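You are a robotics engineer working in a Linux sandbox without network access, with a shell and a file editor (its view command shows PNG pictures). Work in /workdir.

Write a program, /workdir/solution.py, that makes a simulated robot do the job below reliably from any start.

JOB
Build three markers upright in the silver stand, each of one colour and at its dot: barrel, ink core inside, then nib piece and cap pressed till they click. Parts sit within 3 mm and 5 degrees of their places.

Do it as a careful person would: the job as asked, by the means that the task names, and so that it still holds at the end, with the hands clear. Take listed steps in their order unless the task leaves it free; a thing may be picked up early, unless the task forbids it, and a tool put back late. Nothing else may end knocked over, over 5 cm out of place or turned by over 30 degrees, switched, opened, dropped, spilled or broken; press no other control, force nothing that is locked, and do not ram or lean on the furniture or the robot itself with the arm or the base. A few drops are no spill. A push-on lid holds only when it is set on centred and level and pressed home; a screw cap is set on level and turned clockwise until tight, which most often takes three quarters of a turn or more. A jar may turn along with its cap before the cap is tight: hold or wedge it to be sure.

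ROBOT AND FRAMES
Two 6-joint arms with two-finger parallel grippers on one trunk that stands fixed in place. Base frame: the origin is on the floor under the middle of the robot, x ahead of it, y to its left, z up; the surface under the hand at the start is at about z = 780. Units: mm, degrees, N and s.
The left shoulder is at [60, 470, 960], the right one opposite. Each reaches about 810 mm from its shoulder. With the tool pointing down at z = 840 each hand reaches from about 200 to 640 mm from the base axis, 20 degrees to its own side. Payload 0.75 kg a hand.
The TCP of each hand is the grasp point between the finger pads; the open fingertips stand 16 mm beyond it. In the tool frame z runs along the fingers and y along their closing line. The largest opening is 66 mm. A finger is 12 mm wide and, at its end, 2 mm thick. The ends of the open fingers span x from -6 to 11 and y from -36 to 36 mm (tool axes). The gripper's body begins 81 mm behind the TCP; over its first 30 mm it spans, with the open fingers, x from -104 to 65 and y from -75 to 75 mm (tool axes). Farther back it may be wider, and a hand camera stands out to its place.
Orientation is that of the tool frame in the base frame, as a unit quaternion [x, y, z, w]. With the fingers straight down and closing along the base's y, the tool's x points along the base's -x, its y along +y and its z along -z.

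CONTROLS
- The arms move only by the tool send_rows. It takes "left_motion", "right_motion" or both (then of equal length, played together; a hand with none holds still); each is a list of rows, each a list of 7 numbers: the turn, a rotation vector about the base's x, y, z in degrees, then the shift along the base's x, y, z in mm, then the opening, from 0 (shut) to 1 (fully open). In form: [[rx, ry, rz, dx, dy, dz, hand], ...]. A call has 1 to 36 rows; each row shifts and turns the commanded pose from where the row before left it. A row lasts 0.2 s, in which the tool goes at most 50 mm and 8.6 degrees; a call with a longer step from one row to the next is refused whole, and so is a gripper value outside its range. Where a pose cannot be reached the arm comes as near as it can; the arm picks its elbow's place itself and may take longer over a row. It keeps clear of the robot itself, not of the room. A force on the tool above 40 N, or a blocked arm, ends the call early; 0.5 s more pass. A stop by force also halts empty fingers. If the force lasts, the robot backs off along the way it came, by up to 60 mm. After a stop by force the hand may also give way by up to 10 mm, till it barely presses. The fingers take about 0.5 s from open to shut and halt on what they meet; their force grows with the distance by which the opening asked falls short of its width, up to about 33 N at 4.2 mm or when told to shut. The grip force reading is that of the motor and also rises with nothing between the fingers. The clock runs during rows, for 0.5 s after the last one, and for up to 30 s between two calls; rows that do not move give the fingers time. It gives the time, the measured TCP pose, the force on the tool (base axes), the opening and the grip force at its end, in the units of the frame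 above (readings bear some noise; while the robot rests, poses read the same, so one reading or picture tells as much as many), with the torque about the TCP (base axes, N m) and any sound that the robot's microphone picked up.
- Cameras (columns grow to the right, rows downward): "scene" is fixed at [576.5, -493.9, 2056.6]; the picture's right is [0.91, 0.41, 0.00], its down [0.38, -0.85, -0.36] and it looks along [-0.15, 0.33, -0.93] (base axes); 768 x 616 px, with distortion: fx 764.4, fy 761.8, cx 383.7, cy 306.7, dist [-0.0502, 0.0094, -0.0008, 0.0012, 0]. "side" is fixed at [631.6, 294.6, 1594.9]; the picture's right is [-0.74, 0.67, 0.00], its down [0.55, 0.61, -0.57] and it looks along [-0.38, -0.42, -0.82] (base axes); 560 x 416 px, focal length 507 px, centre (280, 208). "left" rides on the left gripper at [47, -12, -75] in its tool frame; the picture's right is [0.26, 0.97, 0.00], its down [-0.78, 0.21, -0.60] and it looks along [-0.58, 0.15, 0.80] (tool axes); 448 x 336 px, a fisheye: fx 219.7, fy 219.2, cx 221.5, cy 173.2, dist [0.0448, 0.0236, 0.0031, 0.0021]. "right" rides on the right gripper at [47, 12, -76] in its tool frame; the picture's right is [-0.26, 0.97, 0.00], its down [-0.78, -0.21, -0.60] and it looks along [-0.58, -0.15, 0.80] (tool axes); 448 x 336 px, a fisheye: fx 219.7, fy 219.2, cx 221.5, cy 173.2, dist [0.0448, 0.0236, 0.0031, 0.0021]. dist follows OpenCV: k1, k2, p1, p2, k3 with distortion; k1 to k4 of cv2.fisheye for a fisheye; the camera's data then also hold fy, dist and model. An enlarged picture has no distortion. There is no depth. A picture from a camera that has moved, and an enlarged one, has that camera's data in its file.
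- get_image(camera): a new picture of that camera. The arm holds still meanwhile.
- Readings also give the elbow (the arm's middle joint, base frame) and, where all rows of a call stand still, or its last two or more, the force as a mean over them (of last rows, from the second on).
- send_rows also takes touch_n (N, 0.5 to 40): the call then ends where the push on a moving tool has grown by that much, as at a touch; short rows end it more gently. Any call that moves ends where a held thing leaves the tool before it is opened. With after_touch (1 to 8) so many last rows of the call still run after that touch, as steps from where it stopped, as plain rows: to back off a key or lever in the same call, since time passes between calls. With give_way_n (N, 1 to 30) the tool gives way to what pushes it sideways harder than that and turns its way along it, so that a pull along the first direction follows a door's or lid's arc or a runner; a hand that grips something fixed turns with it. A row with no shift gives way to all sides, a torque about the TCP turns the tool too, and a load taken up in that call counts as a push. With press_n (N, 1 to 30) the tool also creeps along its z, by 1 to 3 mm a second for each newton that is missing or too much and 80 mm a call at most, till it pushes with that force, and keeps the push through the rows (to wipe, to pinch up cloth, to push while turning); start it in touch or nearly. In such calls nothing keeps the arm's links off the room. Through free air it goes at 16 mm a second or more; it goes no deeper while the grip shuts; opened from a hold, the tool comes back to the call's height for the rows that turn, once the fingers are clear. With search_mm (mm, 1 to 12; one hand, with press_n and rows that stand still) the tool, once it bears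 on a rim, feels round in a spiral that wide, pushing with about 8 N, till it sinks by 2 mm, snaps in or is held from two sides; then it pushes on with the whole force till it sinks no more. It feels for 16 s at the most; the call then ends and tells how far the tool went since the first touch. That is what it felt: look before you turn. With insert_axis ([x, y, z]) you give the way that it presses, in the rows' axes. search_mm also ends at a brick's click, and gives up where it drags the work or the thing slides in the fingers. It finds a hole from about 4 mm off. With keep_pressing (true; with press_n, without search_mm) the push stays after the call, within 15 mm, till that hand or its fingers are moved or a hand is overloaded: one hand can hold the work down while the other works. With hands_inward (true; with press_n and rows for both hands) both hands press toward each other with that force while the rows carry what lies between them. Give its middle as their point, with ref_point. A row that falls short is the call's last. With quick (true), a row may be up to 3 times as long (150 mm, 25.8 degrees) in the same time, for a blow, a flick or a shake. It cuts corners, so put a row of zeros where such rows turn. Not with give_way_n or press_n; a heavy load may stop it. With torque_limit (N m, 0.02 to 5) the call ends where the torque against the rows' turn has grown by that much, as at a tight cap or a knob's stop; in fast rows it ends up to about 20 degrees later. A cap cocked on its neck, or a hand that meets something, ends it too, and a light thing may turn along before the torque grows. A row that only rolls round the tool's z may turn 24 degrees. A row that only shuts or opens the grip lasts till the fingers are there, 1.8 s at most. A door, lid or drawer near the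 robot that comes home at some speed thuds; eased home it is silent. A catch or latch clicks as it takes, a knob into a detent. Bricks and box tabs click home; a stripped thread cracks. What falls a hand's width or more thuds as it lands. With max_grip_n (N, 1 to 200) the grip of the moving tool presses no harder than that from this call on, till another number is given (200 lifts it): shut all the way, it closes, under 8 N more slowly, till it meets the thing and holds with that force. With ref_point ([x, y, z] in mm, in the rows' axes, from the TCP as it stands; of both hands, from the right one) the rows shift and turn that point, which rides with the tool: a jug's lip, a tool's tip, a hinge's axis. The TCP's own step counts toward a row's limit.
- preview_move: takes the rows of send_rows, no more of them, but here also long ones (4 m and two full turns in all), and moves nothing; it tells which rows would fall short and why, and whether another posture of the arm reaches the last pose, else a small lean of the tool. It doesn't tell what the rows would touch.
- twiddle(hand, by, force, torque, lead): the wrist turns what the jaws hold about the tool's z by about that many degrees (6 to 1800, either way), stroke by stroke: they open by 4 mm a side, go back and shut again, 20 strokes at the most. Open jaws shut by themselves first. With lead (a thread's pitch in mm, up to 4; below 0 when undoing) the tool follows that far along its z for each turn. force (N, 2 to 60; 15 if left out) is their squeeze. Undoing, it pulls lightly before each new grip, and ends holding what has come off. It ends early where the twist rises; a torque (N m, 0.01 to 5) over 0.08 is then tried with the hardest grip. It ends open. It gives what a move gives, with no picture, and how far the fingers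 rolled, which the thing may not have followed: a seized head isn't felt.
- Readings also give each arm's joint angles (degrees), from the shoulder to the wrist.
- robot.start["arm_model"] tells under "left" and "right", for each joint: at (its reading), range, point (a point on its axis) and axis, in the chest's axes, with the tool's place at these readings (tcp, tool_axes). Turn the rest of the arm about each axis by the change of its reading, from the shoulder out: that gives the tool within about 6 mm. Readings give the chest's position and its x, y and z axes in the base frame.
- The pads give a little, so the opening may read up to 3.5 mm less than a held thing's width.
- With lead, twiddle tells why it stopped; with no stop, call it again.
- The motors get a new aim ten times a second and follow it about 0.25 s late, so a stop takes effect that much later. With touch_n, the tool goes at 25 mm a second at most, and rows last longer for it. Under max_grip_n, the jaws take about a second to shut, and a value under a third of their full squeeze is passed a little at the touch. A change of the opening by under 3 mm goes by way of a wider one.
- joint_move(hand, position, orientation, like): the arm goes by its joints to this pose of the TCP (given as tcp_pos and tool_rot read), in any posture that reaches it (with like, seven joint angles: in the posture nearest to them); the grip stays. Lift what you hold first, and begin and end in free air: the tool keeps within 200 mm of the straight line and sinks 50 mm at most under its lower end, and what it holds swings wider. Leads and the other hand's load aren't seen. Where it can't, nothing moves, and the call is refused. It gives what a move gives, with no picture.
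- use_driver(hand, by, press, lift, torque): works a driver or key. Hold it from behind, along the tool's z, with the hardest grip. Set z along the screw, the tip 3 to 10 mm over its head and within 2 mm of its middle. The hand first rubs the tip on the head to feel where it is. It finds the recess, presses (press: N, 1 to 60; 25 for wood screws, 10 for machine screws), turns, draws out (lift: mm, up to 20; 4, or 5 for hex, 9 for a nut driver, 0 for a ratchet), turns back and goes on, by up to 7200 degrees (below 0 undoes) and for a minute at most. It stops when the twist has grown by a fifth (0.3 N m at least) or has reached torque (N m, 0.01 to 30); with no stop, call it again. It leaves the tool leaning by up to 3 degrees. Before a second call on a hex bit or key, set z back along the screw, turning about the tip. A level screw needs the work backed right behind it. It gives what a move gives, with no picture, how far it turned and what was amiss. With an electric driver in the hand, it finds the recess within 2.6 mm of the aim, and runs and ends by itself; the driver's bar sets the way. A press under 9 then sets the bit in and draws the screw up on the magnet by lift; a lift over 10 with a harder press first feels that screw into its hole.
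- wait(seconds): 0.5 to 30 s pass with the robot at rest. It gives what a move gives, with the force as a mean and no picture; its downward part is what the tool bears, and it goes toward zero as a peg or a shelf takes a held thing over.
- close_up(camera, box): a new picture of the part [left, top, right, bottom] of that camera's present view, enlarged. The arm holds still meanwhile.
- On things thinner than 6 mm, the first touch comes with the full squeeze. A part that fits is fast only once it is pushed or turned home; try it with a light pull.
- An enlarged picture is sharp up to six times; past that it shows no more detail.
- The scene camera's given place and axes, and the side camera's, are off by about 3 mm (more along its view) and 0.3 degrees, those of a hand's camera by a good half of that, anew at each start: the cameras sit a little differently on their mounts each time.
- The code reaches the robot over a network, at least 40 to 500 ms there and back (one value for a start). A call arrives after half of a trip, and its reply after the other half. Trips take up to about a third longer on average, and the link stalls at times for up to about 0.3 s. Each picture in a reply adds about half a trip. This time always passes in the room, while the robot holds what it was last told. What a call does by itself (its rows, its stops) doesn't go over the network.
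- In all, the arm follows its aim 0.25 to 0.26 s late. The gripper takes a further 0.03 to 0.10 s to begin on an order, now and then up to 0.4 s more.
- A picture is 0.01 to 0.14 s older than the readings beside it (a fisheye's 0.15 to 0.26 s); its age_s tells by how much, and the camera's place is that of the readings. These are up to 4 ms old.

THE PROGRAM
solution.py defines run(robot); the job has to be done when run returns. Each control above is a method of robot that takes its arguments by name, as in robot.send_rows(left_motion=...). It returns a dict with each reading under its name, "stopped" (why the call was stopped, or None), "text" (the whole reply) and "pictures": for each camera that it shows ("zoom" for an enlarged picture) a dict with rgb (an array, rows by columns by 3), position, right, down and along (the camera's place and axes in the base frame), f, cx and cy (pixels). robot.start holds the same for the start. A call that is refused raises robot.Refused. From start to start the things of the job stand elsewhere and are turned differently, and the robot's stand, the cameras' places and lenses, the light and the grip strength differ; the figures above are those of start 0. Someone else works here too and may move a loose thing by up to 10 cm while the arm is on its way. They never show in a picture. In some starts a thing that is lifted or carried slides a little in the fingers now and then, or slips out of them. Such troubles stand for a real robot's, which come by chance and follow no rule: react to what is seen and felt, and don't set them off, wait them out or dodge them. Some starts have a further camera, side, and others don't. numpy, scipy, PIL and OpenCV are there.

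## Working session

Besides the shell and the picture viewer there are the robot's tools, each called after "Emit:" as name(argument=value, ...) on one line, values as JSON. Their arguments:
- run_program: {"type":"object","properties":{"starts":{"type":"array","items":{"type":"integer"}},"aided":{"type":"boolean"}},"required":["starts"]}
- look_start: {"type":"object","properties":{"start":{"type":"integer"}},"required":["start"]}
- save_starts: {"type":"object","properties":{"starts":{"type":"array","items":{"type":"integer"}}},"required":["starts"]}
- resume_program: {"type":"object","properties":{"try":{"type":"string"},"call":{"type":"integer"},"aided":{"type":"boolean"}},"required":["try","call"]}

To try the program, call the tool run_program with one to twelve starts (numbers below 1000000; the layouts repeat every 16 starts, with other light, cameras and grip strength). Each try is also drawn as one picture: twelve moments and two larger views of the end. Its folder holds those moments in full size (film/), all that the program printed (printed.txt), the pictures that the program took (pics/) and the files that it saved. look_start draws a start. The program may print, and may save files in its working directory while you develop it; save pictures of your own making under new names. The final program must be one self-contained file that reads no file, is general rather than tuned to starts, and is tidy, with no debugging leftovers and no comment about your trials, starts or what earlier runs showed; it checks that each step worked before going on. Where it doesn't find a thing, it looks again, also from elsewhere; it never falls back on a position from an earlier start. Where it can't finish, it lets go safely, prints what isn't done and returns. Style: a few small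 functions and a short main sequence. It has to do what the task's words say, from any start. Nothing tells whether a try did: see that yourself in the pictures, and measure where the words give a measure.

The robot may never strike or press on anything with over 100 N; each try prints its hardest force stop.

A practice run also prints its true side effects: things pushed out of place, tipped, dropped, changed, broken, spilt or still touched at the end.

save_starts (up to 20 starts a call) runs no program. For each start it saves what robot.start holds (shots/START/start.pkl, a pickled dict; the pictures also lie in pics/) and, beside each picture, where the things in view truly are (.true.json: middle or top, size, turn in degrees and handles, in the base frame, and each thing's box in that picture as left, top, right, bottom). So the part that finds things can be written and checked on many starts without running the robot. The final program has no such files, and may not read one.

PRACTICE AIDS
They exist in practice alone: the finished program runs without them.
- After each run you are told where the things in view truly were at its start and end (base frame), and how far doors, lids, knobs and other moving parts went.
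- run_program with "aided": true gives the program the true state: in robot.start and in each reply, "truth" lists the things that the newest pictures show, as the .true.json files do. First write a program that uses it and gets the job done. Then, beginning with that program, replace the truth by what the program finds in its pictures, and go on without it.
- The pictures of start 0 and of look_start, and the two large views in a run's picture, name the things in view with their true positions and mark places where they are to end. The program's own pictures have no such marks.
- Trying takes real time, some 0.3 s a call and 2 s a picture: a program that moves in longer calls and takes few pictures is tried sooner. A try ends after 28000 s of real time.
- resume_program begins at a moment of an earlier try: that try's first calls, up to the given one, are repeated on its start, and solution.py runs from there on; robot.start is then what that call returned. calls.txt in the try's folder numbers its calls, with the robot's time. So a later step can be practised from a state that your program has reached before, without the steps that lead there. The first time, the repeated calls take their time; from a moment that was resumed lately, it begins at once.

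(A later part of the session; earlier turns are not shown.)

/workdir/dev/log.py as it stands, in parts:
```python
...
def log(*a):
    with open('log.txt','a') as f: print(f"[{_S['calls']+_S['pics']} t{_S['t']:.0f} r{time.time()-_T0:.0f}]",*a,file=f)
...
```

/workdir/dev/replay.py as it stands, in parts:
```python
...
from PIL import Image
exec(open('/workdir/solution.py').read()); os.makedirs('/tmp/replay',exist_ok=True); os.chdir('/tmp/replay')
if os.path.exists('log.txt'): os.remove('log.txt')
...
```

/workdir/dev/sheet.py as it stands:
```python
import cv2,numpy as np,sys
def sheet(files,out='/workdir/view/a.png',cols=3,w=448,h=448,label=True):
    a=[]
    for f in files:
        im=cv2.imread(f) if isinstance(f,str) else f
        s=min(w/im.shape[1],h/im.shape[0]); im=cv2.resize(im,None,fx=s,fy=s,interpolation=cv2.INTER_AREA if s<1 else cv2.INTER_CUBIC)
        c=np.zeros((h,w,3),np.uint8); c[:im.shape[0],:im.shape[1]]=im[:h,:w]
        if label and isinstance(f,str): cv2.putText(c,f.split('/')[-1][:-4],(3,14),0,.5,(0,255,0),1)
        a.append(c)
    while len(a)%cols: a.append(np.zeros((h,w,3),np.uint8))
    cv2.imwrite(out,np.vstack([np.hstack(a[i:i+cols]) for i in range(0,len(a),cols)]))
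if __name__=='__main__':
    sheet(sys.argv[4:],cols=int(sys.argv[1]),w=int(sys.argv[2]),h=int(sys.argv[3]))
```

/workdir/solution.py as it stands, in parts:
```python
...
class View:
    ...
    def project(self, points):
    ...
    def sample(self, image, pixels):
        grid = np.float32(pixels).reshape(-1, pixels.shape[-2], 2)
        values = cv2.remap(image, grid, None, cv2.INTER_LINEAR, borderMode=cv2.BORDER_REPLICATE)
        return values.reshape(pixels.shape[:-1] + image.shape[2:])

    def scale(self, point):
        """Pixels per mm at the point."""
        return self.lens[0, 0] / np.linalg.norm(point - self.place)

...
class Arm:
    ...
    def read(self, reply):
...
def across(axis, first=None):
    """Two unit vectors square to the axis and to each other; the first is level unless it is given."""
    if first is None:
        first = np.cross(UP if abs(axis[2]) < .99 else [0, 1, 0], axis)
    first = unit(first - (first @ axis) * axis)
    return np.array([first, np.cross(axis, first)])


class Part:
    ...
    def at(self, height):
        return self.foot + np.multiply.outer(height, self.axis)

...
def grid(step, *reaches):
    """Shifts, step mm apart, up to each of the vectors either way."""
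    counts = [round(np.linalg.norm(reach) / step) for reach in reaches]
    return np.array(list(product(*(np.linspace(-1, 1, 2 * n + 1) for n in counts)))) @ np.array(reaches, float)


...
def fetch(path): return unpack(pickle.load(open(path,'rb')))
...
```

Emit:
run_program(starts=[92348,64004,131070,999995,401,405,406,409], aided=true)

```text
start 92348: the program ran to its end; ended at 1045 s after 401 calls; force stops 0; side effects: none; picture: runs/049_start92348/film.png
truly, at the start (base frame, mm): red marker barrel middle [555.0, 120.0, 841.0], turned -90.0 degrees; red ink core middle [555.0, -272.0, 830.0], turned -90.0 degrees; purple marker barrel middle [555.0, 172.0, 841.0], turned -90.0 degrees; purple ink core middle [555.0, -168.0, 830.0], turned -90.0 degrees; blue marker barrel middle [555.0, 68.0, 841.0], turned -90.0 degrees; blue ink core middle [555.0, -220.0, 830.0], turned -90.0 degrees; red nib piece middle [487.0, 198.0, 809.0], turned 107.0 degrees; red marker cap middle [421.0, -101.0, 808.0], turned -116.0 degrees; purple nib piece middle [452.0, -23.0, 809.0], turned -173.0 degrees; purple marker cap middle [372.0, -189.0, 798.0], turned 136.0 degrees; blue nib piece middle [392.0, 84.0, 798.0], turned 81.0 degrees; blue marker cap middle [387.0, -308.0, 787.0], turned -56.0 degrees; marker stand middle [515.0, -50.0, 808.0], turned -90.0 degrees; marker parts board middle [500.0, -50.0, 796.0], turned -90.0 degrees; dark green fine tip cap middle [709.0, 172.0, 787.0], turned 54.0 degrees; stamp scrubber middle [675.0, 390.0, 786.0], turned -88.0 degrees
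truly, at the end (base frame, mm): red marker barrel middle [523.0, 5.0, 847.0], turned -118.0 degrees; red ink core middle [523.0, 4.0, 848.0], turned -97.0 degrees; purple marker barrel middle [523.0, -50.0, 847.0], turned -143.0 degrees; purple ink core middle [523.0, -49.0, 848.0], turned -89.0 degrees; blue marker barrel middle [523.0, -105.0, 847.0], turned -120.0 degrees; blue ink core middle [523.0, -105.0, 848.0], turned -80.0 degrees; red nib piece middle [523.0, 5.0, 907.0], turned 49.0 degrees; red marker cap middle [523.0, 5.0, 919.0], turned -107.0 degrees; purple nib piece middle [523.0, -50.0, 907.0], turned -153.0 degrees; purple marker cap middle [523.0, -50.0, 919.0], turned 74.0 degrees; blue nib piece middle [523.0, -105.0, 907.0], turned 60.0 degrees; blue marker cap middle [523.0, -105.0, 919.0], turned 54.0 degrees; spray button middle [680.0, 525.0, 892.0], slid to -0.0 (shut 0.0, open 6.0)
truly, parts that move: spray button slides from 0 (shut) to 6 (open) mm: -0 at the start, -0 to -0 on the way, -0 at the end
269 132 1045 1466

start 64004: the program ran to its end; ended at 812 s after 359 calls; force stops 0; side effects: none; picture: runs/049_start64004/film.png
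truly, at the start (base frame, mm): red marker barrel middle [505.0, 120.0, 841.0], turned -90.0 degrees; red ink core middle [505.0, -272.0, 830.0], turned -90.0 degrees; purple marker barrel middle [505.0, 172.0, 841.0], turned -90.0 degrees; purple ink core middle [505.0, -168.0, 830.0], turned -90.0 degrees; blue marker barrel middle [505.0, 68.0, 841.0], turned -90.0 degrees; blue ink core middle [505.0, -220.0, 830.0], turned -90.0 degrees; red nib piece middle [364.0, 195.0, 809.0], turned -16.0 degrees; red marker cap middle [388.0, -114.0, 808.0], turned 32.0 degrees; purple nib piece middle [356.0, -8.0, 809.0], turned -166.0 degrees; purple marker cap middle [428.0, -193.0, 808.0], turned -51.0 degrees; blue nib piece middle [434.0, 112.0, 809.0], turned -122.0 degrees; blue marker cap middle [404.0, -330.0, 798.0], turned -131.0 degrees; marker stand middle [465.0, -50.0, 808.0], turned -90.0 degrees; marker parts board middle [450.0, -50.0, 796.0], turned -90.0 degrees
truly, at the end (base frame, mm): red marker barrel middle [473.0, 5.0, 847.0], turned -120.0 degrees; red ink core middle [474.0, 5.0, 848.0], turned -107.0 degrees; purple marker barrel middle [473.0, -50.0, 847.0], turned -123.0 degrees; purple ink core middle [472.0, -50.0, 848.0], turned -106.0 degrees; blue marker barrel middle [473.0, -105.0, 847.0], turned -26.0 degrees; blue ink core middle [474.0, -104.0, 848.0], turned -80.0 degrees; red nib piece middle [473.0, 5.0, 907.0], turned -78.0 degrees; red marker cap middle [473.0, 5.0, 919.0], turned 40.0 degrees; purple nib piece middle [473.0, -50.0, 907.0], turned 173.0 degrees; purple marker cap middle [473.0, -50.0, 919.0], turned -81.0 degrees; blue nib piece middle [473.0, -105.0, 907.0], turned -93.0 degrees; blue marker cap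 middle [473.0, -105.0, 919.0], turned -161.0 degrees; spray button middle [630.0, 525.0, 892.0], slid to -0.0 (shut 0.0, open 6.0); stamp cleaner spray middle [630.0, 525.0, 830.0], turned -90.0 degrees; gift box lid middle [625.0, 690.0, 816.0], turned -84.0 degrees
truly, parts that move: spray button slides from 0 (shut) to 6 (open) mm: -0 at the start, -0 to -0 on the way, -0 at the end
239 120 812 1190

start 131070: the program ran to its end; ended at 904 s after 373 calls; force stops 0; side effects: none; picture: runs/049_start131070/film.png
truly, at the start (base frame, mm): red marker barrel middle [505.0, 170.0, 841.0], turned -90.0 degrees; red ink core middle [505.0, -222.0, 830.0], turned -90.0 degrees; purple marker barrel middle [505.0, 222.0, 841.0], turned -90.0 degrees; purple ink core middle [505.0, -118.0, 830.0], turned -90.0 degrees; blue marker barrel middle [505.0, 118.0, 841.0], turned -90.0 degrees; blue ink core middle [505.0, -170.0, 830.0], turned -90.0 degrees; red nib piece middle [375.0, 273.0, 798.0], turned 95.0 degrees; red marker cap middle [401.0, -57.0, 808.0], turned -42.0 degrees; purple nib piece middle [412.0, 63.0, 809.0], turned 11.0 degrees; purple marker cap middle [341.0, -139.0, 798.0], turned 33.0 degrees; blue nib piece middle [446.0, 160.0, 809.0], turned -58.0 degrees; blue marker cap middle [432.0, -205.0, 808.0], turned -148.0 degrees; marker stand middle [465.0, 0.0, 808.0], turned -90.0 degrees; marker parts board middle [450.0, 0.0, 796.0], turned -90.0 degrees; dotted embossing plate middle [625.0, -575.0, 783.0], turned -88.0 degrees; dark green fine tip cap middle [659.0, 222.0, 787.0], turned 54.0 degrees
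truly, at the end (base frame, mm): red marker barrel middle [473.0, 55.0, 847.0], turned -121.0 degrees; red ink core middle [472.0, 55.0, 848.0], turned -19.0 degrees; purple marker barrel middle [473.0, 0.0, 847.0], turned -100.0 degrees; purple ink core middle [474.0, -1.0, 848.0], turned -54.0 degrees; blue marker barrel middle [473.0, -55.0, 847.0], turned -29.0 degrees; blue ink core middle [473.0, -55.0, 848.0], turned -70.0 degrees; red nib piece middle [473.0, 55.0, 907.0], turned 135.0 degrees; red marker cap middle [473.0, 55.0, 919.0], turned -51.0 degrees; purple nib piece middle [473.0, 0.0, 907.0], turned -30.0 degrees; purple marker cap middle [473.0, 0.0, 919.0], turned 103.0 degrees; blue nib piece middle [473.0, -55.0, 907.0], turned -28.0 degrees; blue marker cap middle [473.0, -55.0, 919.0], turned -96.0 degrees; spray button middle [630.0, 575.0, 892.0], slid to -0.0 (shut 0.0, open 6.0); stamp cleaner spray middle [630.0, 575.0, 830.0], turned -90.0 degrees; gift box lid middle [625.0, 740.0, 816.0], turned -84.0 degrees
truly, parts that move: spray button slides from 0 (shut) to 6 (open) mm: -0 at the start, -0 to -0 on the way, -0 at the end
250 123 904 1238

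start 999995: the program ran to its end; ended at 1037 s after 381 calls; force stops 0; side effects: none; picture: runs/049_start999995/film.png
truly, at the start (base frame, mm): red marker barrel middle [455.0, 20.0, 841.0], turned -90.0 degrees; red ink core middle [455.0, -372.0, 830.0], turned -90.0 degrees; purple marker barrel middle [455.0, 72.0, 841.0], turned -90.0 degrees; purple ink core middle [455.0, -268.0, 830.0], turned -90.0 degrees; blue marker barrel middle [455.0, -32.0, 841.0], turned -90.0 degrees; blue ink core middle [455.0, -320.0, 830.0], turned -90.0 degrees; red nib piece middle [302.0, 75.0, 809.0], turned -53.0 degrees; red marker cap middle [316.0, -226.0, 808.0], turned 148.0 degrees; purple nib piece middle [307.0, -121.0, 809.0], turned 82.0 degrees; purple marker cap middle [282.0, -296.0, 787.0], turned -90.0 degrees; blue nib piece middle [321.0, 41.0, 809.0], turned -147.0 degrees; blue marker cap middle [366.0, -420.0, 787.0], turned -5.0 degrees; marker stand middle [415.0, -150.0, 808.0], turned -90.0 degrees; marker parts board middle [400.0, -150.0, 796.0], turned -90.0 degrees; dark green fine tip cap middle [609.0, 72.0, 787.0], turned 54.0 degrees
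truly, at the end (base frame, mm): red marker barrel middle [423.0, -95.0, 847.0], turned -118.0 degrees; red ink core middle [423.0, -95.0, 848.0], turned -54.0 degrees; purple marker barrel middle [423.0, -150.0, 847.0], turned -142.0 degrees; purple ink core middle [423.0, -150.0, 848.0], turned -80.0 degrees; blue marker barrel middle [423.0, -206.0, 847.0], turned -113.0 degrees; blue ink core middle [423.0, -205.0, 848.0], turned -72.0 degrees; red nib piece middle [423.0, -95.0, 907.0], turned -73.0 degrees; red marker cap middle [423.0, -95.0, 919.0], turned 148.0 degrees; purple nib piece middle [423.0, -150.0, 907.0], turned 74.0 degrees; purple marker cap middle [423.0, -150.0, 919.0], turned 85.0 degrees; blue nib piece middle [423.0, -205.0, 907.0], turned -178.0 degrees; blue marker cap middle [423.0, -205.0, 919.0], turned 16.0 degrees; spray button middle [580.0, 425.0, 892.0], slid to -0.0 (shut 0.0, open 6.0); green card strip middle [590.0, -560.0, 780.0]; dotted embossing plate middle [575.0, -725.0, 783.0], turned -88.0 degrees; stamp cleaner spray middle [580.0, 425.0, 830.0], turned -90.0 degrees
truly, parts that move: spray button slides from 0 (shut) to 6 (open) mm: -0 at the start, -0 to -0 on the way, -0 at the end
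259 122 1037 1376

start 401: the program ran to its end; ended at 827 s after 370 calls; force stops 0; side effects: none; picture: runs/049_start401/film.png
truly, at the start (base frame, mm): red marker barrel middle [505.0, 20.0, 841.0], turned -90.0 degrees; red ink core middle [505.0, -372.0, 830.0], turned -90.0 degrees; purple marker barrel middle [505.0, 72.0, 841.0], turned -90.0 degrees; purple ink core middle [505.0, -268.0, 830.0], turned -90.0 degrees; blue marker barrel middle [505.0, -32.0, 841.0], turned -90.0 degrees; blue ink core middle [505.0, -320.0, 830.0], turned -90.0 degrees; red nib piece middle [364.0, 36.0, 809.0], turned 110.0 degrees; red marker cap middle [338.0, -257.0, 798.0], turned -112.0 degrees; purple nib piece middle [339.0, -21.0, 798.0], turned 135.0 degrees; purple marker cap middle [343.0, -290.0, 798.0], turned -20.0 degrees; blue nib piece middle [405.0, 20.0, 812.0], turned -90.0 degrees; blue marker cap middle [444.0, -394.0, 808.0], turned -3.0 degrees; marker stand middle [465.0, -150.0, 808.0], turned -90.0 degrees; marker parts board middle [450.0, -150.0, 796.0], turned -90.0 degrees; white card panel middle [648.0, -445.0, 780.0]; green card strip middle [640.0, -560.0, 780.0]
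truly, at the end (base frame, mm): red marker barrel middle [473.0, -95.0, 847.0], turned -129.0 degrees; red ink core middle [472.0, -96.0, 848.0], turned -34.0 degrees; purple marker barrel middle [473.0, -150.0, 847.0], turned -151.0 degrees; purple ink core middle [473.0, -151.0, 848.0], turned -59.0 degrees; blue marker barrel middle [473.0, -205.0, 847.0], turned -137.0 degrees; blue ink core middle [472.0, -205.0, 848.0], turned -82.0 degrees; red nib piece middle [473.0, -95.0, 907.0], turned 96.0 degrees; red marker cap middle [473.0, -95.0, 919.0], turned -31.0 degrees; purple nib piece middle [473.0, -150.0, 907.0], turned 145.0 degrees; purple marker cap middle [473.0, -150.0, 919.0], turned -7.0 degrees; blue nib piece middle [473.0, -205.0, 907.0], turned -111.0 degrees; blue marker cap middle [473.0, -205.0, 919.0], turned 16.0 degrees
243 127 827 1210

start 405: the program ran to its end; ended at 811 s after 355 calls; force stops 0; side effects: none; picture: runs/049_start405/film.png
truly, at the start (base frame, mm): red marker barrel middle [455.0, 170.0, 841.0], turned -90.0 degrees; red ink core middle [455.0, -222.0, 830.0], turned -90.0 degrees; purple marker barrel middle [455.0, 222.0, 841.0], turned -90.0 degrees; purple ink core middle [455.0, -118.0, 830.0], turned -90.0 degrees; blue marker barrel middle [455.0, 118.0, 841.0], turned -90.0 degrees; blue ink core middle [455.0, -170.0, 830.0], turned -90.0 degrees; red nib piece middle [291.0, 283.0, 798.0], turned -52.0 degrees; red marker cap middle [278.0, -94.0, 798.0], turned 149.0 degrees; purple nib piece middle [305.0, 126.0, 809.0], turned 77.0 degrees; purple marker cap middle [395.0, -190.0, 808.0], turned -163.0 degrees; blue nib piece middle [268.0, 152.0, 798.0], turned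 -128.0 degrees; blue marker cap middle [283.0, -262.0, 798.0], turned 13.0 degrees; marker stand middle [415.0, 0.0, 808.0], turned -90.0 degrees; marker parts board middle [400.0, 0.0, 796.0], turned -90.0 degrees; dark green fine tip cap middle [609.0, 222.0, 787.0], turned 54.0 degrees; light green marker middle [626.0, -96.0, 790.0], turned 157.0 degrees
truly, at the end (base frame, mm): red marker barrel middle [423.0, 55.0, 847.0], turned -110.0 degrees; red ink core middle [422.0, 55.0, 848.0], turned -101.0 degrees; purple marker barrel middle [423.0, 0.0, 847.0], turned -130.0 degrees; purple ink core middle [422.0, -1.0, 848.0], turned -94.0 degrees; blue marker barrel middle [423.0, -55.0, 847.0], turned -148.0 degrees; blue ink core middle [423.0, -55.0, 848.0], turned -81.0 degrees; red nib piece middle [423.0, 55.0, 907.0], turned -103.0 degrees; red marker cap middle [423.0, 55.0, 919.0], turned 169.0 degrees; purple nib piece middle [423.0, 0.0, 907.0], turned 27.0 degrees; purple marker cap middle [423.0, 0.0, 919.0], turned 170.0 degrees; blue nib piece middle [423.0, -55.0, 907.0], turned -139.0 degrees; blue marker cap middle [423.0, -55.0, 919.0], turned -35.0 degrees; spray button middle [580.0, 575.0, 892.0], slid to -0.0 (shut 0.0, open 6.0); stamp cleaner spray middle [580.0, 575.0, 830.0], turned -90.0 degrees; dotted embossing plate middle [575.0, -575.0, 783.0], turned -88.0 degrees; stamp scrubber middle [575.0, 440.0, 786.0], turned -88.0 degrees
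truly, parts that move: spray button slides from 0 (shut) to 6 (open) mm: -0 at the start, -0 to -0 on the way, -0 at the end
237 118 811 1182

start 406: the program ran to its end; ended at 936 s after 378 calls; force stops 0; side effects: none; picture: runs/049_start406/film.png
truly, at the start (base frame, mm): red marker barrel middle [455.0, 120.0, 841.0], turned -90.0 degrees; red ink core middle [455.0, -272.0, 830.0], turned -90.0 degrees; purple marker barrel middle [455.0, 172.0, 841.0], turned -90.0 degrees; purple ink core middle [455.0, -168.0, 830.0], turned -90.0 degrees; blue marker barrel middle [455.0, 68.0, 841.0], turned -90.0 degrees; blue ink core middle [455.0, -220.0, 830.0], turned -90.0 degrees; red nib piece middle [325.0, 191.0, 809.0], turned -70.0 degrees; red marker cap middle [285.0, -95.0, 798.0], turned -159.0 degrees; purple nib piece middle [341.0, 90.0, 809.0], turned -56.0 degrees; purple marker cap middle [360.0, -198.0, 808.0], turned 143.0 degrees; blue nib piece middle [279.0, 156.0, 798.0], turned 20.0 degrees; blue marker cap middle [335.0, -256.0, 808.0], turned -36.0 degrees; marker stand middle [415.0, -50.0, 808.0], turned -90.0 degrees; marker parts board middle [400.0, -50.0, 796.0], turned -90.0 degrees; dark green fine tip cap middle [609.0, 172.0, 787.0], turned 54.0 degrees; light green marker middle [626.0, -146.0, 790.0], turned 157.0 degrees
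truly, at the end (base frame, mm): red marker barrel middle [423.0, 5.0, 847.0], turned -83.0 degrees; red ink core middle [423.0, 4.0, 848.0], turned -99.0 degrees; purple marker barrel middle [423.0, -50.0, 847.0], turned -91.0 degrees; purple ink core middle [423.0, -49.0, 848.0], turned -84.0 degrees; blue marker barrel middle [423.0, -105.0, 847.0], turned -60.0 degrees; blue ink core middle [423.0, -105.0, 848.0], turned -70.0 degrees; red nib piece middle [423.0, 5.0, 907.0], turned -21.0 degrees; red marker cap middle [423.0, 5.0, 919.0], turned -168.0 degrees; purple nib piece middle [423.0, -50.0, 907.0], turned -76.0 degrees; purple marker cap middle [423.0, -50.0, 919.0], turned 115.0 degrees; blue nib piece middle [423.0, -105.0, 907.0], turned 19.0 degrees; blue marker cap middle [423.0, -105.0, 919.0], turned 6.0 degrees; stamp cleaner spray middle [580.0, 525.0, 830.0], turned -90.0 degrees; dotted embossing plate middle [575.0, -625.0, 783.0], turned -88.0 degrees
truly, parts that move: spray button slides from 0 (shut) to 6 (open) mm: -0 at the start, -0 to -0 on the way, -0 at the end
255 123 936 1278

start 409: the program ran to its end; ended at 1001 s after 384 calls; force stops 0; side effects: none; picture: runs/049_start409/film.png
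truly, at the start (base frame, mm): red marker barrel middle [405.0, 170.0, 841.0], turned -90.0 degrees; red ink core middle [405.0, -222.0, 830.0], turned -90.0 degrees; purple marker barrel middle [405.0, 222.0, 841.0], turned -90.0 degrees; purple ink core middle [405.0, -118.0, 830.0], turned -90.0 degrees; blue marker barrel middle [405.0, 118.0, 841.0], turned -90.0 degrees; blue ink core middle [405.0, -170.0, 830.0], turned -90.0 degrees; red nib piece middle [329.0, 235.0, 809.0], turned -21.0 degrees; red marker cap middle [275.0, -117.0, 808.0], turned -131.0 degrees; purple nib piece middle [327.0, 141.0, 809.0], turned -22.0 degrees; purple marker cap middle [341.0, -140.0, 808.0], turned -57.0 degrees; blue nib piece middle [347.0, 179.0, 809.0], turned 144.0 degrees; blue marker cap middle [242.0, -266.0, 798.0], turned 104.0 degrees; marker stand middle [365.0, 0.0, 808.0], turned -90.0 degrees; marker parts board middle [350.0, 0.0, 796.0], turned -90.0 degrees; light green marker middle [576.0, -96.0, 790.0], turned 157.0 degrees; white card panel middle [548.0, -295.0, 780.0]
truly, at the end (base frame, mm): red marker barrel middle [373.0, 55.0, 847.0], turned -94.0 degrees; red ink core middle [373.0, 55.0, 848.0], turned -113.0 degrees; purple marker barrel middle [373.0, 0.0, 847.0], turned -113.0 degrees; purple ink core middle [373.0, 1.0, 848.0], turned -80.0 degrees; blue marker barrel middle [373.0, -55.0, 847.0], turned -150.0 degrees; blue ink core middle [373.0, -54.0, 848.0], turned -78.0 degrees; red nib piece middle [373.0, 55.0, 907.0], turned -60.0 degrees; red marker cap middle [373.0, 55.0, 919.0], turned -120.0 degrees; purple nib piece middle [373.0, 0.0, 907.0], turned -71.0 degrees; purple marker cap middle [373.0, 0.0, 919.0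], turned -78.0 degrees; blue nib piece middle [373.0, -55.0, 907.0], turned 77.0 degrees; blue marker cap middle [373.0, -55.0, 919.0], turned 44.0 degrees; stamp cleaner spray middle [530.0, 575.0, 830.0], turned -90.0 degrees; gift box lid middle [525.0, 740.0, 816.0], turned -84.0 degrees; dotted embossing plate middle [525.0, -575.0, 783.0], turned -88.0 degrees; gift box middle [525.0, 740.0, 800.0], turned -84.0 degrees
truly, parts that move: spray button slides from 0 (shut) to 6 (open) mm: -0 at the start, -0 to -0 on the way, -0 at the end
262 122 1001 1347
```

```bash
cd /workdir; rm -rf old/src_049; cp -r src old/src_049; python3 dev/brief.py 049 | grep -E "^==|ids|NO|UNSEATED|TROUBLE|MOVE|pop|thud|NOTED" | cut -c1-260
```

```text
== 049_start131070
 ids cap1.0 cap1.0 core1.0 core1.0 core1.0 cap.97 barrel.98 barrel.99 barrel.98 nib.93 nib.77 nib.86 , missing []
 127 t302 L c2.3 blue barrel g45 s.95 u2 l-2.1 gap11.8 | m.91/1/1 u4 l4.3 NO m.92/1/0 u1 l0.0 k.94 in ok.98/4.
== 049_start401
 ids core1.0 cap1.0 cap.9 core1.0 cap.99 core1.0 barrel.97 nib.86 None barrel.97 nib.8 barrel.98 nib.8 , missing []
 134 t295 R c4.6 purple barrel g53 s.99 u1 l-0.9 gap12.0 | m.80/3/2 u2 l5.8 NO m.82/2/1 u2 l1.7 k.89 in ok.75/5.
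== 049_start405
 ids cap1.0 cap.85 cap1.0 core1.0 core1.0 core1.0 barrel.97 barrel.98 nib.74 barrel.96 nib.93 nib.87 , missing []
== 049_start406
 ids cap1.0 cap.79 core1.0 cap1.0 core1.0 core1.0 barrel1.0 barrel.98 barrel.98 nib.74 nib.83 nib.85 , missing []
 84 t208 L c0.2 red barrel g23 s.95 u1 l0.7 gap11.7 | m.96/1/1 u5 l5.4 NO m.96/1/1 u3 l1.7 k.95 in ok.98/4.
== 049_start409
 ids cap1.0 core1.0 core1.0 core1.0 cap1.0 cap1.0 barrel.97 barrel.95 barrel.98 nib.75 nib.76 nib.82 , missing []
 85 t227 L c0.0 red barrel g7 s.85 u1 l0.1 gap12.1 | m.93/2/1 u5 l5.2 NO m.95/2/0 u4 l1.4 k.93 in ok1.00/4.
== 049_start64004
 ids cap1.0 core1.0 core1.0 core1.0 cap1.0 cap1.0 nib.82 barrel.97 barrel.98 barrel.96 nib.74 nib.86 , missing []
== 049_start92348
 ids end shades [88. 92. 96.] 203.0 cap~1.0 core1.0 cap1.0 cap1.0 core1.0 core1.0 nib.92 barrel.99 barrel.99 barrel.98 nib.92 nib.85 , missing []
 104 t270 L c4.0 purple barrel g53 s1.00 u1 l2.2 l0.3 gap12.0 | m.98/2/3 u2 l3.6 NO m.98/1/2 u3 l6.6 NO m.97/2/1 u2 l0.7 k.97 in ok.93/4.
 147 t380 L c8.3 blue barrel g60 s.94 u2 l0.1 gap12.1 | m.92/1/3 u4 l6.7 NO m.98/1/3 u2 l-1.5 k.96 in ok.99/5.
== 049_start999995
 ids end shades [125. 129. 135.] 204.0 cap~1.0 end shades [76. 78. 81.] 174.0 cap~1.0 core1.0 core1.0 cap1.0 core1.0 barrel.95 nib.78 barrel.98 barrel.98 nib.79 nib.85 , missing []
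 86 t229 R c0.3 blue barrel g23 s.87 u2 l-1.0 gap11.4 | m.98/2/1 u4 l4.2 NO m.90/2/1 u3 l2.0 k.91 in ok.99/3.
```

```bash
cd /workdir && python3 - <<'E'
import glob,re
out=[]
for f in sorted(glob.glob('runs/0[34]*/log.txt')):
    for l in open(f):
        m=re.search(r'end shades \[\s*([\d.]+)\s+([\d.]+)\s+([\d.]+)\s*\] ([\d.]+)',l)
        if m:
            a,b,c,s=map(float,m.groups()); out.append((round(c/a,2),round(a/s,2),f[5:-8].replace('_start','_')))
for o in sorted(out): print(o,end=' ')
E
```

```text
(1.03, 0.62, '043_302') (1.04, 0.4, '043_302') (1.06, 0.41, '039_107') (1.06, 0.44, '042_999995') (1.07, 0.44, '047_92348') (1.07, 0.44, '049_999995') (1.07, 0.63, '042_52811') (1.07, 0.65, '039_107') (1.08, 0.33, '045_339') (1.08, 0.42, '038_12') (1.08, 0.43, '042_9612') (1.08, 0.61, '042_999995') (1.08, 0.61, '049_999995') (1.09, 0.42, '042_610012') (1.09, 0.43, '049_92348') (1.09, 0.62, '042_43219') (1.09, 0.65, '042_371203') (1.09, 0.79, '045_313') (1.1, 0.4, '042_52811') (1.13, 0.39, '043_302') (1.16, 1.05, '043_310') (1.16, 2.39, '045_330') (1.17, 0.88, '043_310') (1.17, 0.95, '043_310') (1.19, 0.97, '045_330') (1.21, 0.87, '043_310') (1.26, 0.34, '038_3') (1.26, 0.38, '045_330') (1.26, 0.39, '045_302') (1.26, 1.62, '045_330') (1.34, 0.74, '043_310') (1.36, 0.68, '043_310') (1.36, 0.68, '043_310') (1.36, 0.94, '043_310') (1.37, 0.73, '043_310') (1.38, 0.8, '043_310') (1.43, 0.46, '037_15') (1.46, 0.43, '037_15') (1.46, 0.58, '037_15') (1.49, 0.42, '037_15') (1.52, 0.87, '043_302') (1.55, 0.65, '043_310') (1.58, 0.59, '037_15') (1.71, 0.46, '045_330') (1.72, 1.06, '043_310') (2.02, 0.6, '045_330') (2.17, 0.58, '045_330') (2.55, 0.7, '045_330') (2.96, 0.36, '045_330') (3.79, 0.23, '045_330') (4.53, 0.29, '045_330') 
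```

```bash
cd /workdir && ls runs/038_start3/*_end.jpg runs/045_start339/*_end.jpg runs/049_start999995/*_end.jpg; ls runs/046_start70019/pics/*zoom.png | sed -n 8,14p | tr '\n' ' '; python3 dev/sheet.py 4 448 448 runs/038_start3/*_end.jpg runs/045_start339/*_end.jpg runs/049_start999995/*_end.jpg $(ls runs/046_start70019/pics/*zoom.png | sed -n 8,11p)
```

```text
runs/038_start3/o002_end.jpg
runs/045_start339/o002_end.jpg
runs/049_start999995/o002_end.jpg
runs/049_start999995/o004_end.jpg
runs/046_start70019/pics/063_zoom.png runs/046_start70019/pics/065_zoom.png runs/046_start70019/pics/067_zoom.png runs/046_start70019/pics/070_zoom.png runs/046_start70019/pics/072_zoom.png runs/046_start70019/pics/075_zoom.png runs/046_start70019/pics/077_zoom.png 
```

View /workdir/view/a.png

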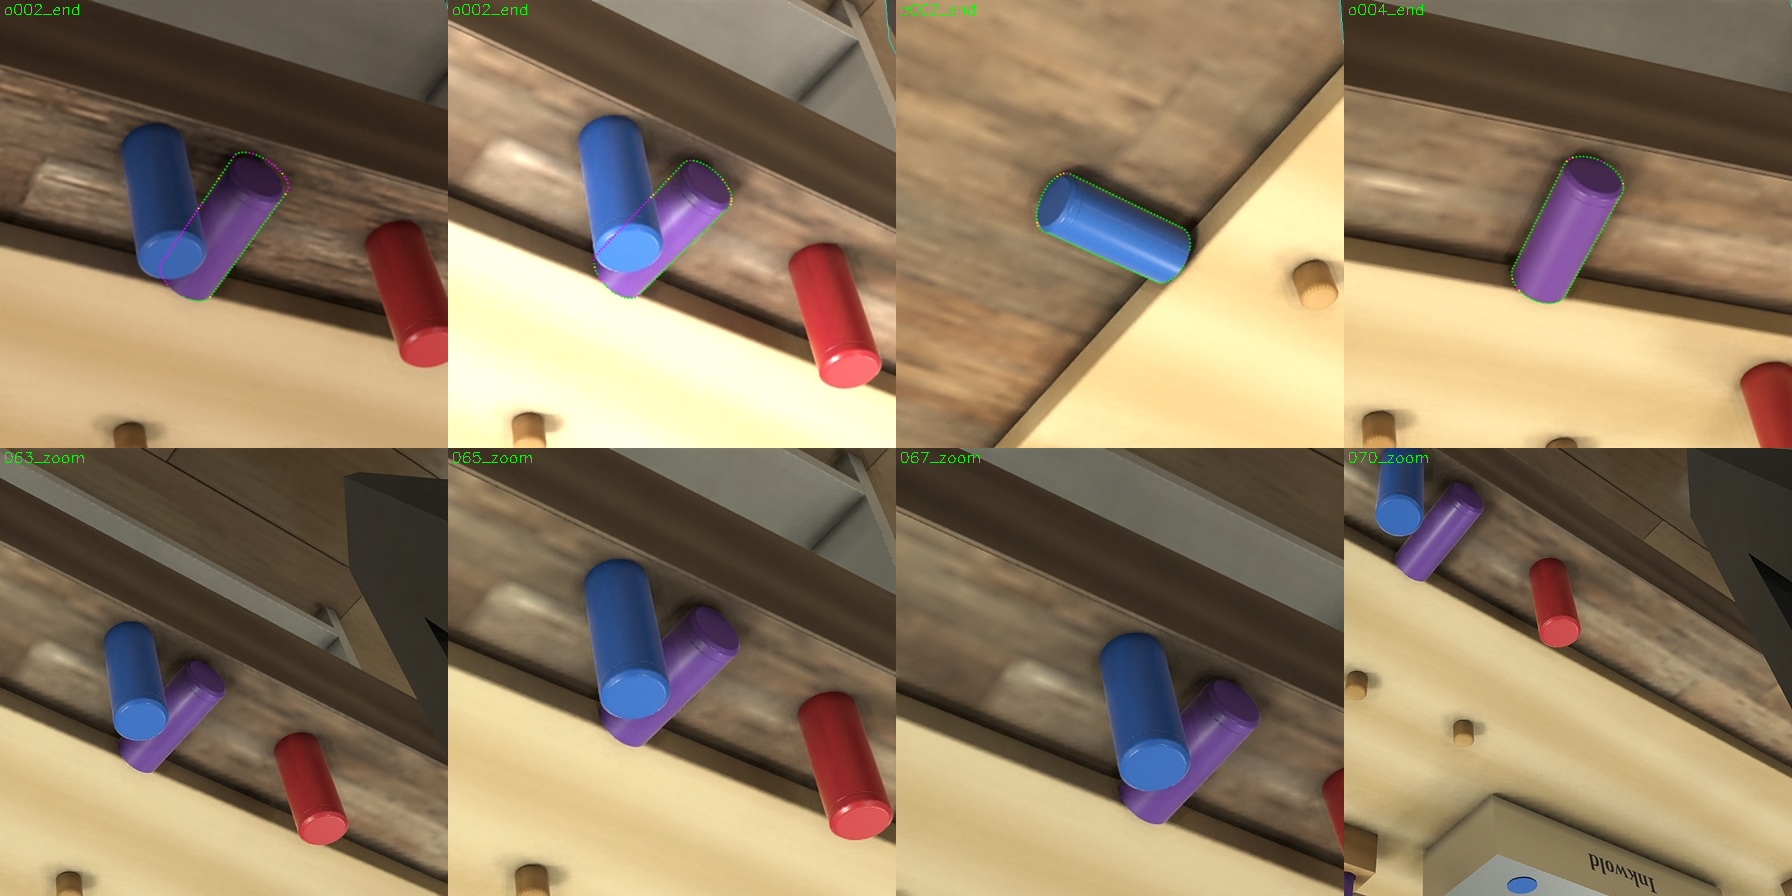

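```bash
cd /workdir && cat > /tmp/q.py <<'E'
import sys,glob,os,time
exec(open('/workdir/solution.py').read()); os.chdir('/tmp')
ims=[]
for f in sorted(glob.glob('/workdir/runs/0[34]*/f*_end.pkl')):
    (s,p),vs,*_=fetch(f)[0][0]; v=vs[0]
    if s<.55: continue
    side=np.median(v.sample(v.rgb.max(2),v.project(p.at(np.arange(14,30))))); o=[]
    for h in (3.3,2.5):
        a,c=np.percentile(v.sample(v.rgb.max(2),v.project(p.foot+grid(.5,*h*across(p.axis)))),[8,92]); o+=[c/a,a/side]
    u=v.project(p.foot).astype(int); r=int(12*v.scale(p.foot))
    im=cv2.resize(cv2.getRectSubPix(v.rgb,(2*r,2*r),tuple(map(float,u))),(150,150))[...,::-1].copy()
    im=np.vstack([im,np.zeros((42,150,3),np.uint8)])
    for i,t in enumerate([f[14:-13].replace('_start',' ')+' s%.2f'%s,'%.2f %.2f'%tuple(o[:2]),'%.2f %.2f'%tuple(o[2:])]): cv2.putText(im,t,(2,162+13*i),0,.4,(255,255,255))
    ims.append(im)
while len(ims)%12: ims.append(0*ims[0])
cv2.imwrite('/workdir/view/a.png',np.vstack([np.hstack(ims[i:i+12]) for i in range(0,len(ims),12)]))
E
python3 /tmp/q.py
```

```text
(no output)
```

View /workdir/view/a.png

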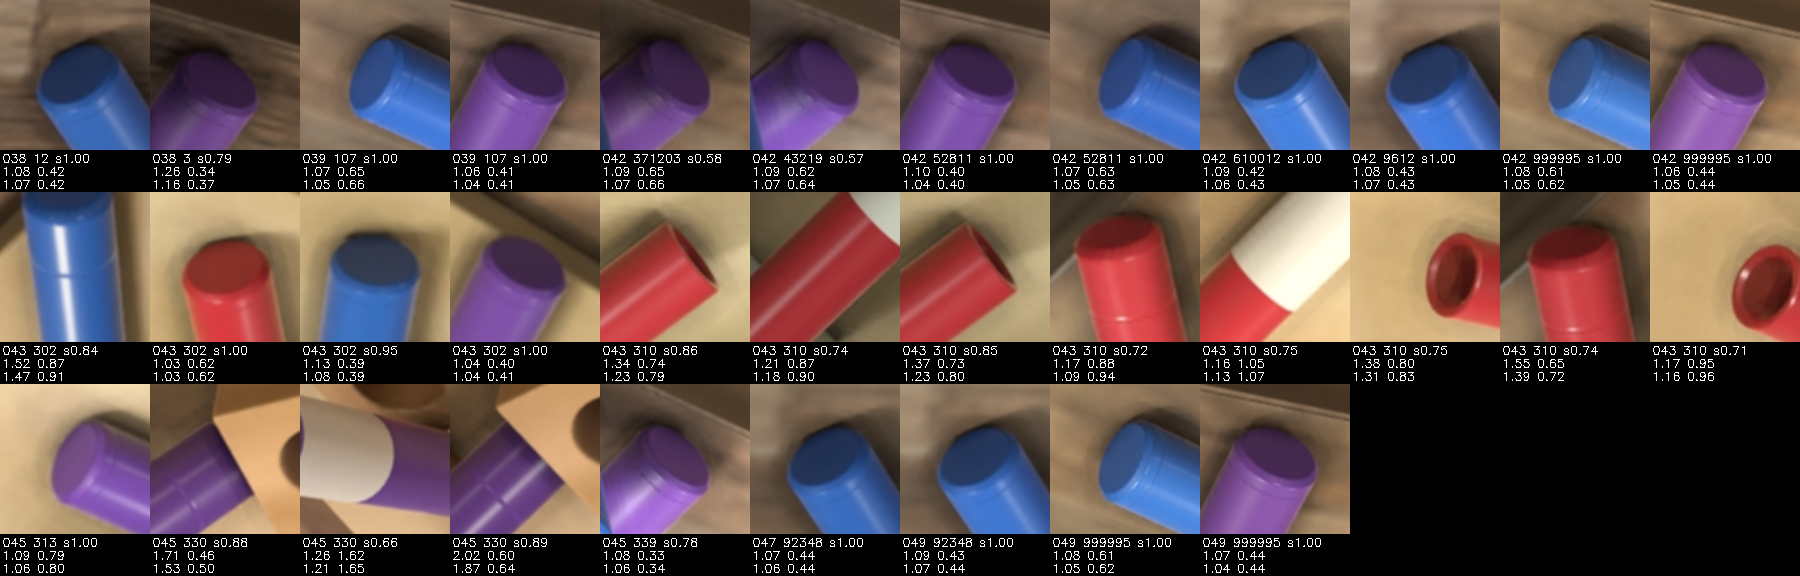

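```bash
cd /workdir && ls && cat build.sh && wc -l src/*.py && grep -n "3\.3" src/f_survey.py && diff -r src old/src_049 && echo same
```

```text
__pycache__
build.sh
dev
lg
old
pics
runs
shots
solution.py
src
start0
view
#!/bin/bash
# usage: build.sh [dev files...]
cd /workdir; cat src/[a-z]_*.py "$@" > solution.py; python3 -m py_compile solution.py
  202 src/a_geo.py
  206 src/b_arm.py
  237 src/c_parts.py
  174 src/d_bench.py
  130 src/e_plan.py
  194 src/f_survey.py
  285 src/g_handle.py
   77 src/h_job.py
 1505 total
144:                         for points in (seen.foot + grid(.5, *3.3 * across(seen.axis)), seen.at(np.arange(14, 30))))
same
```

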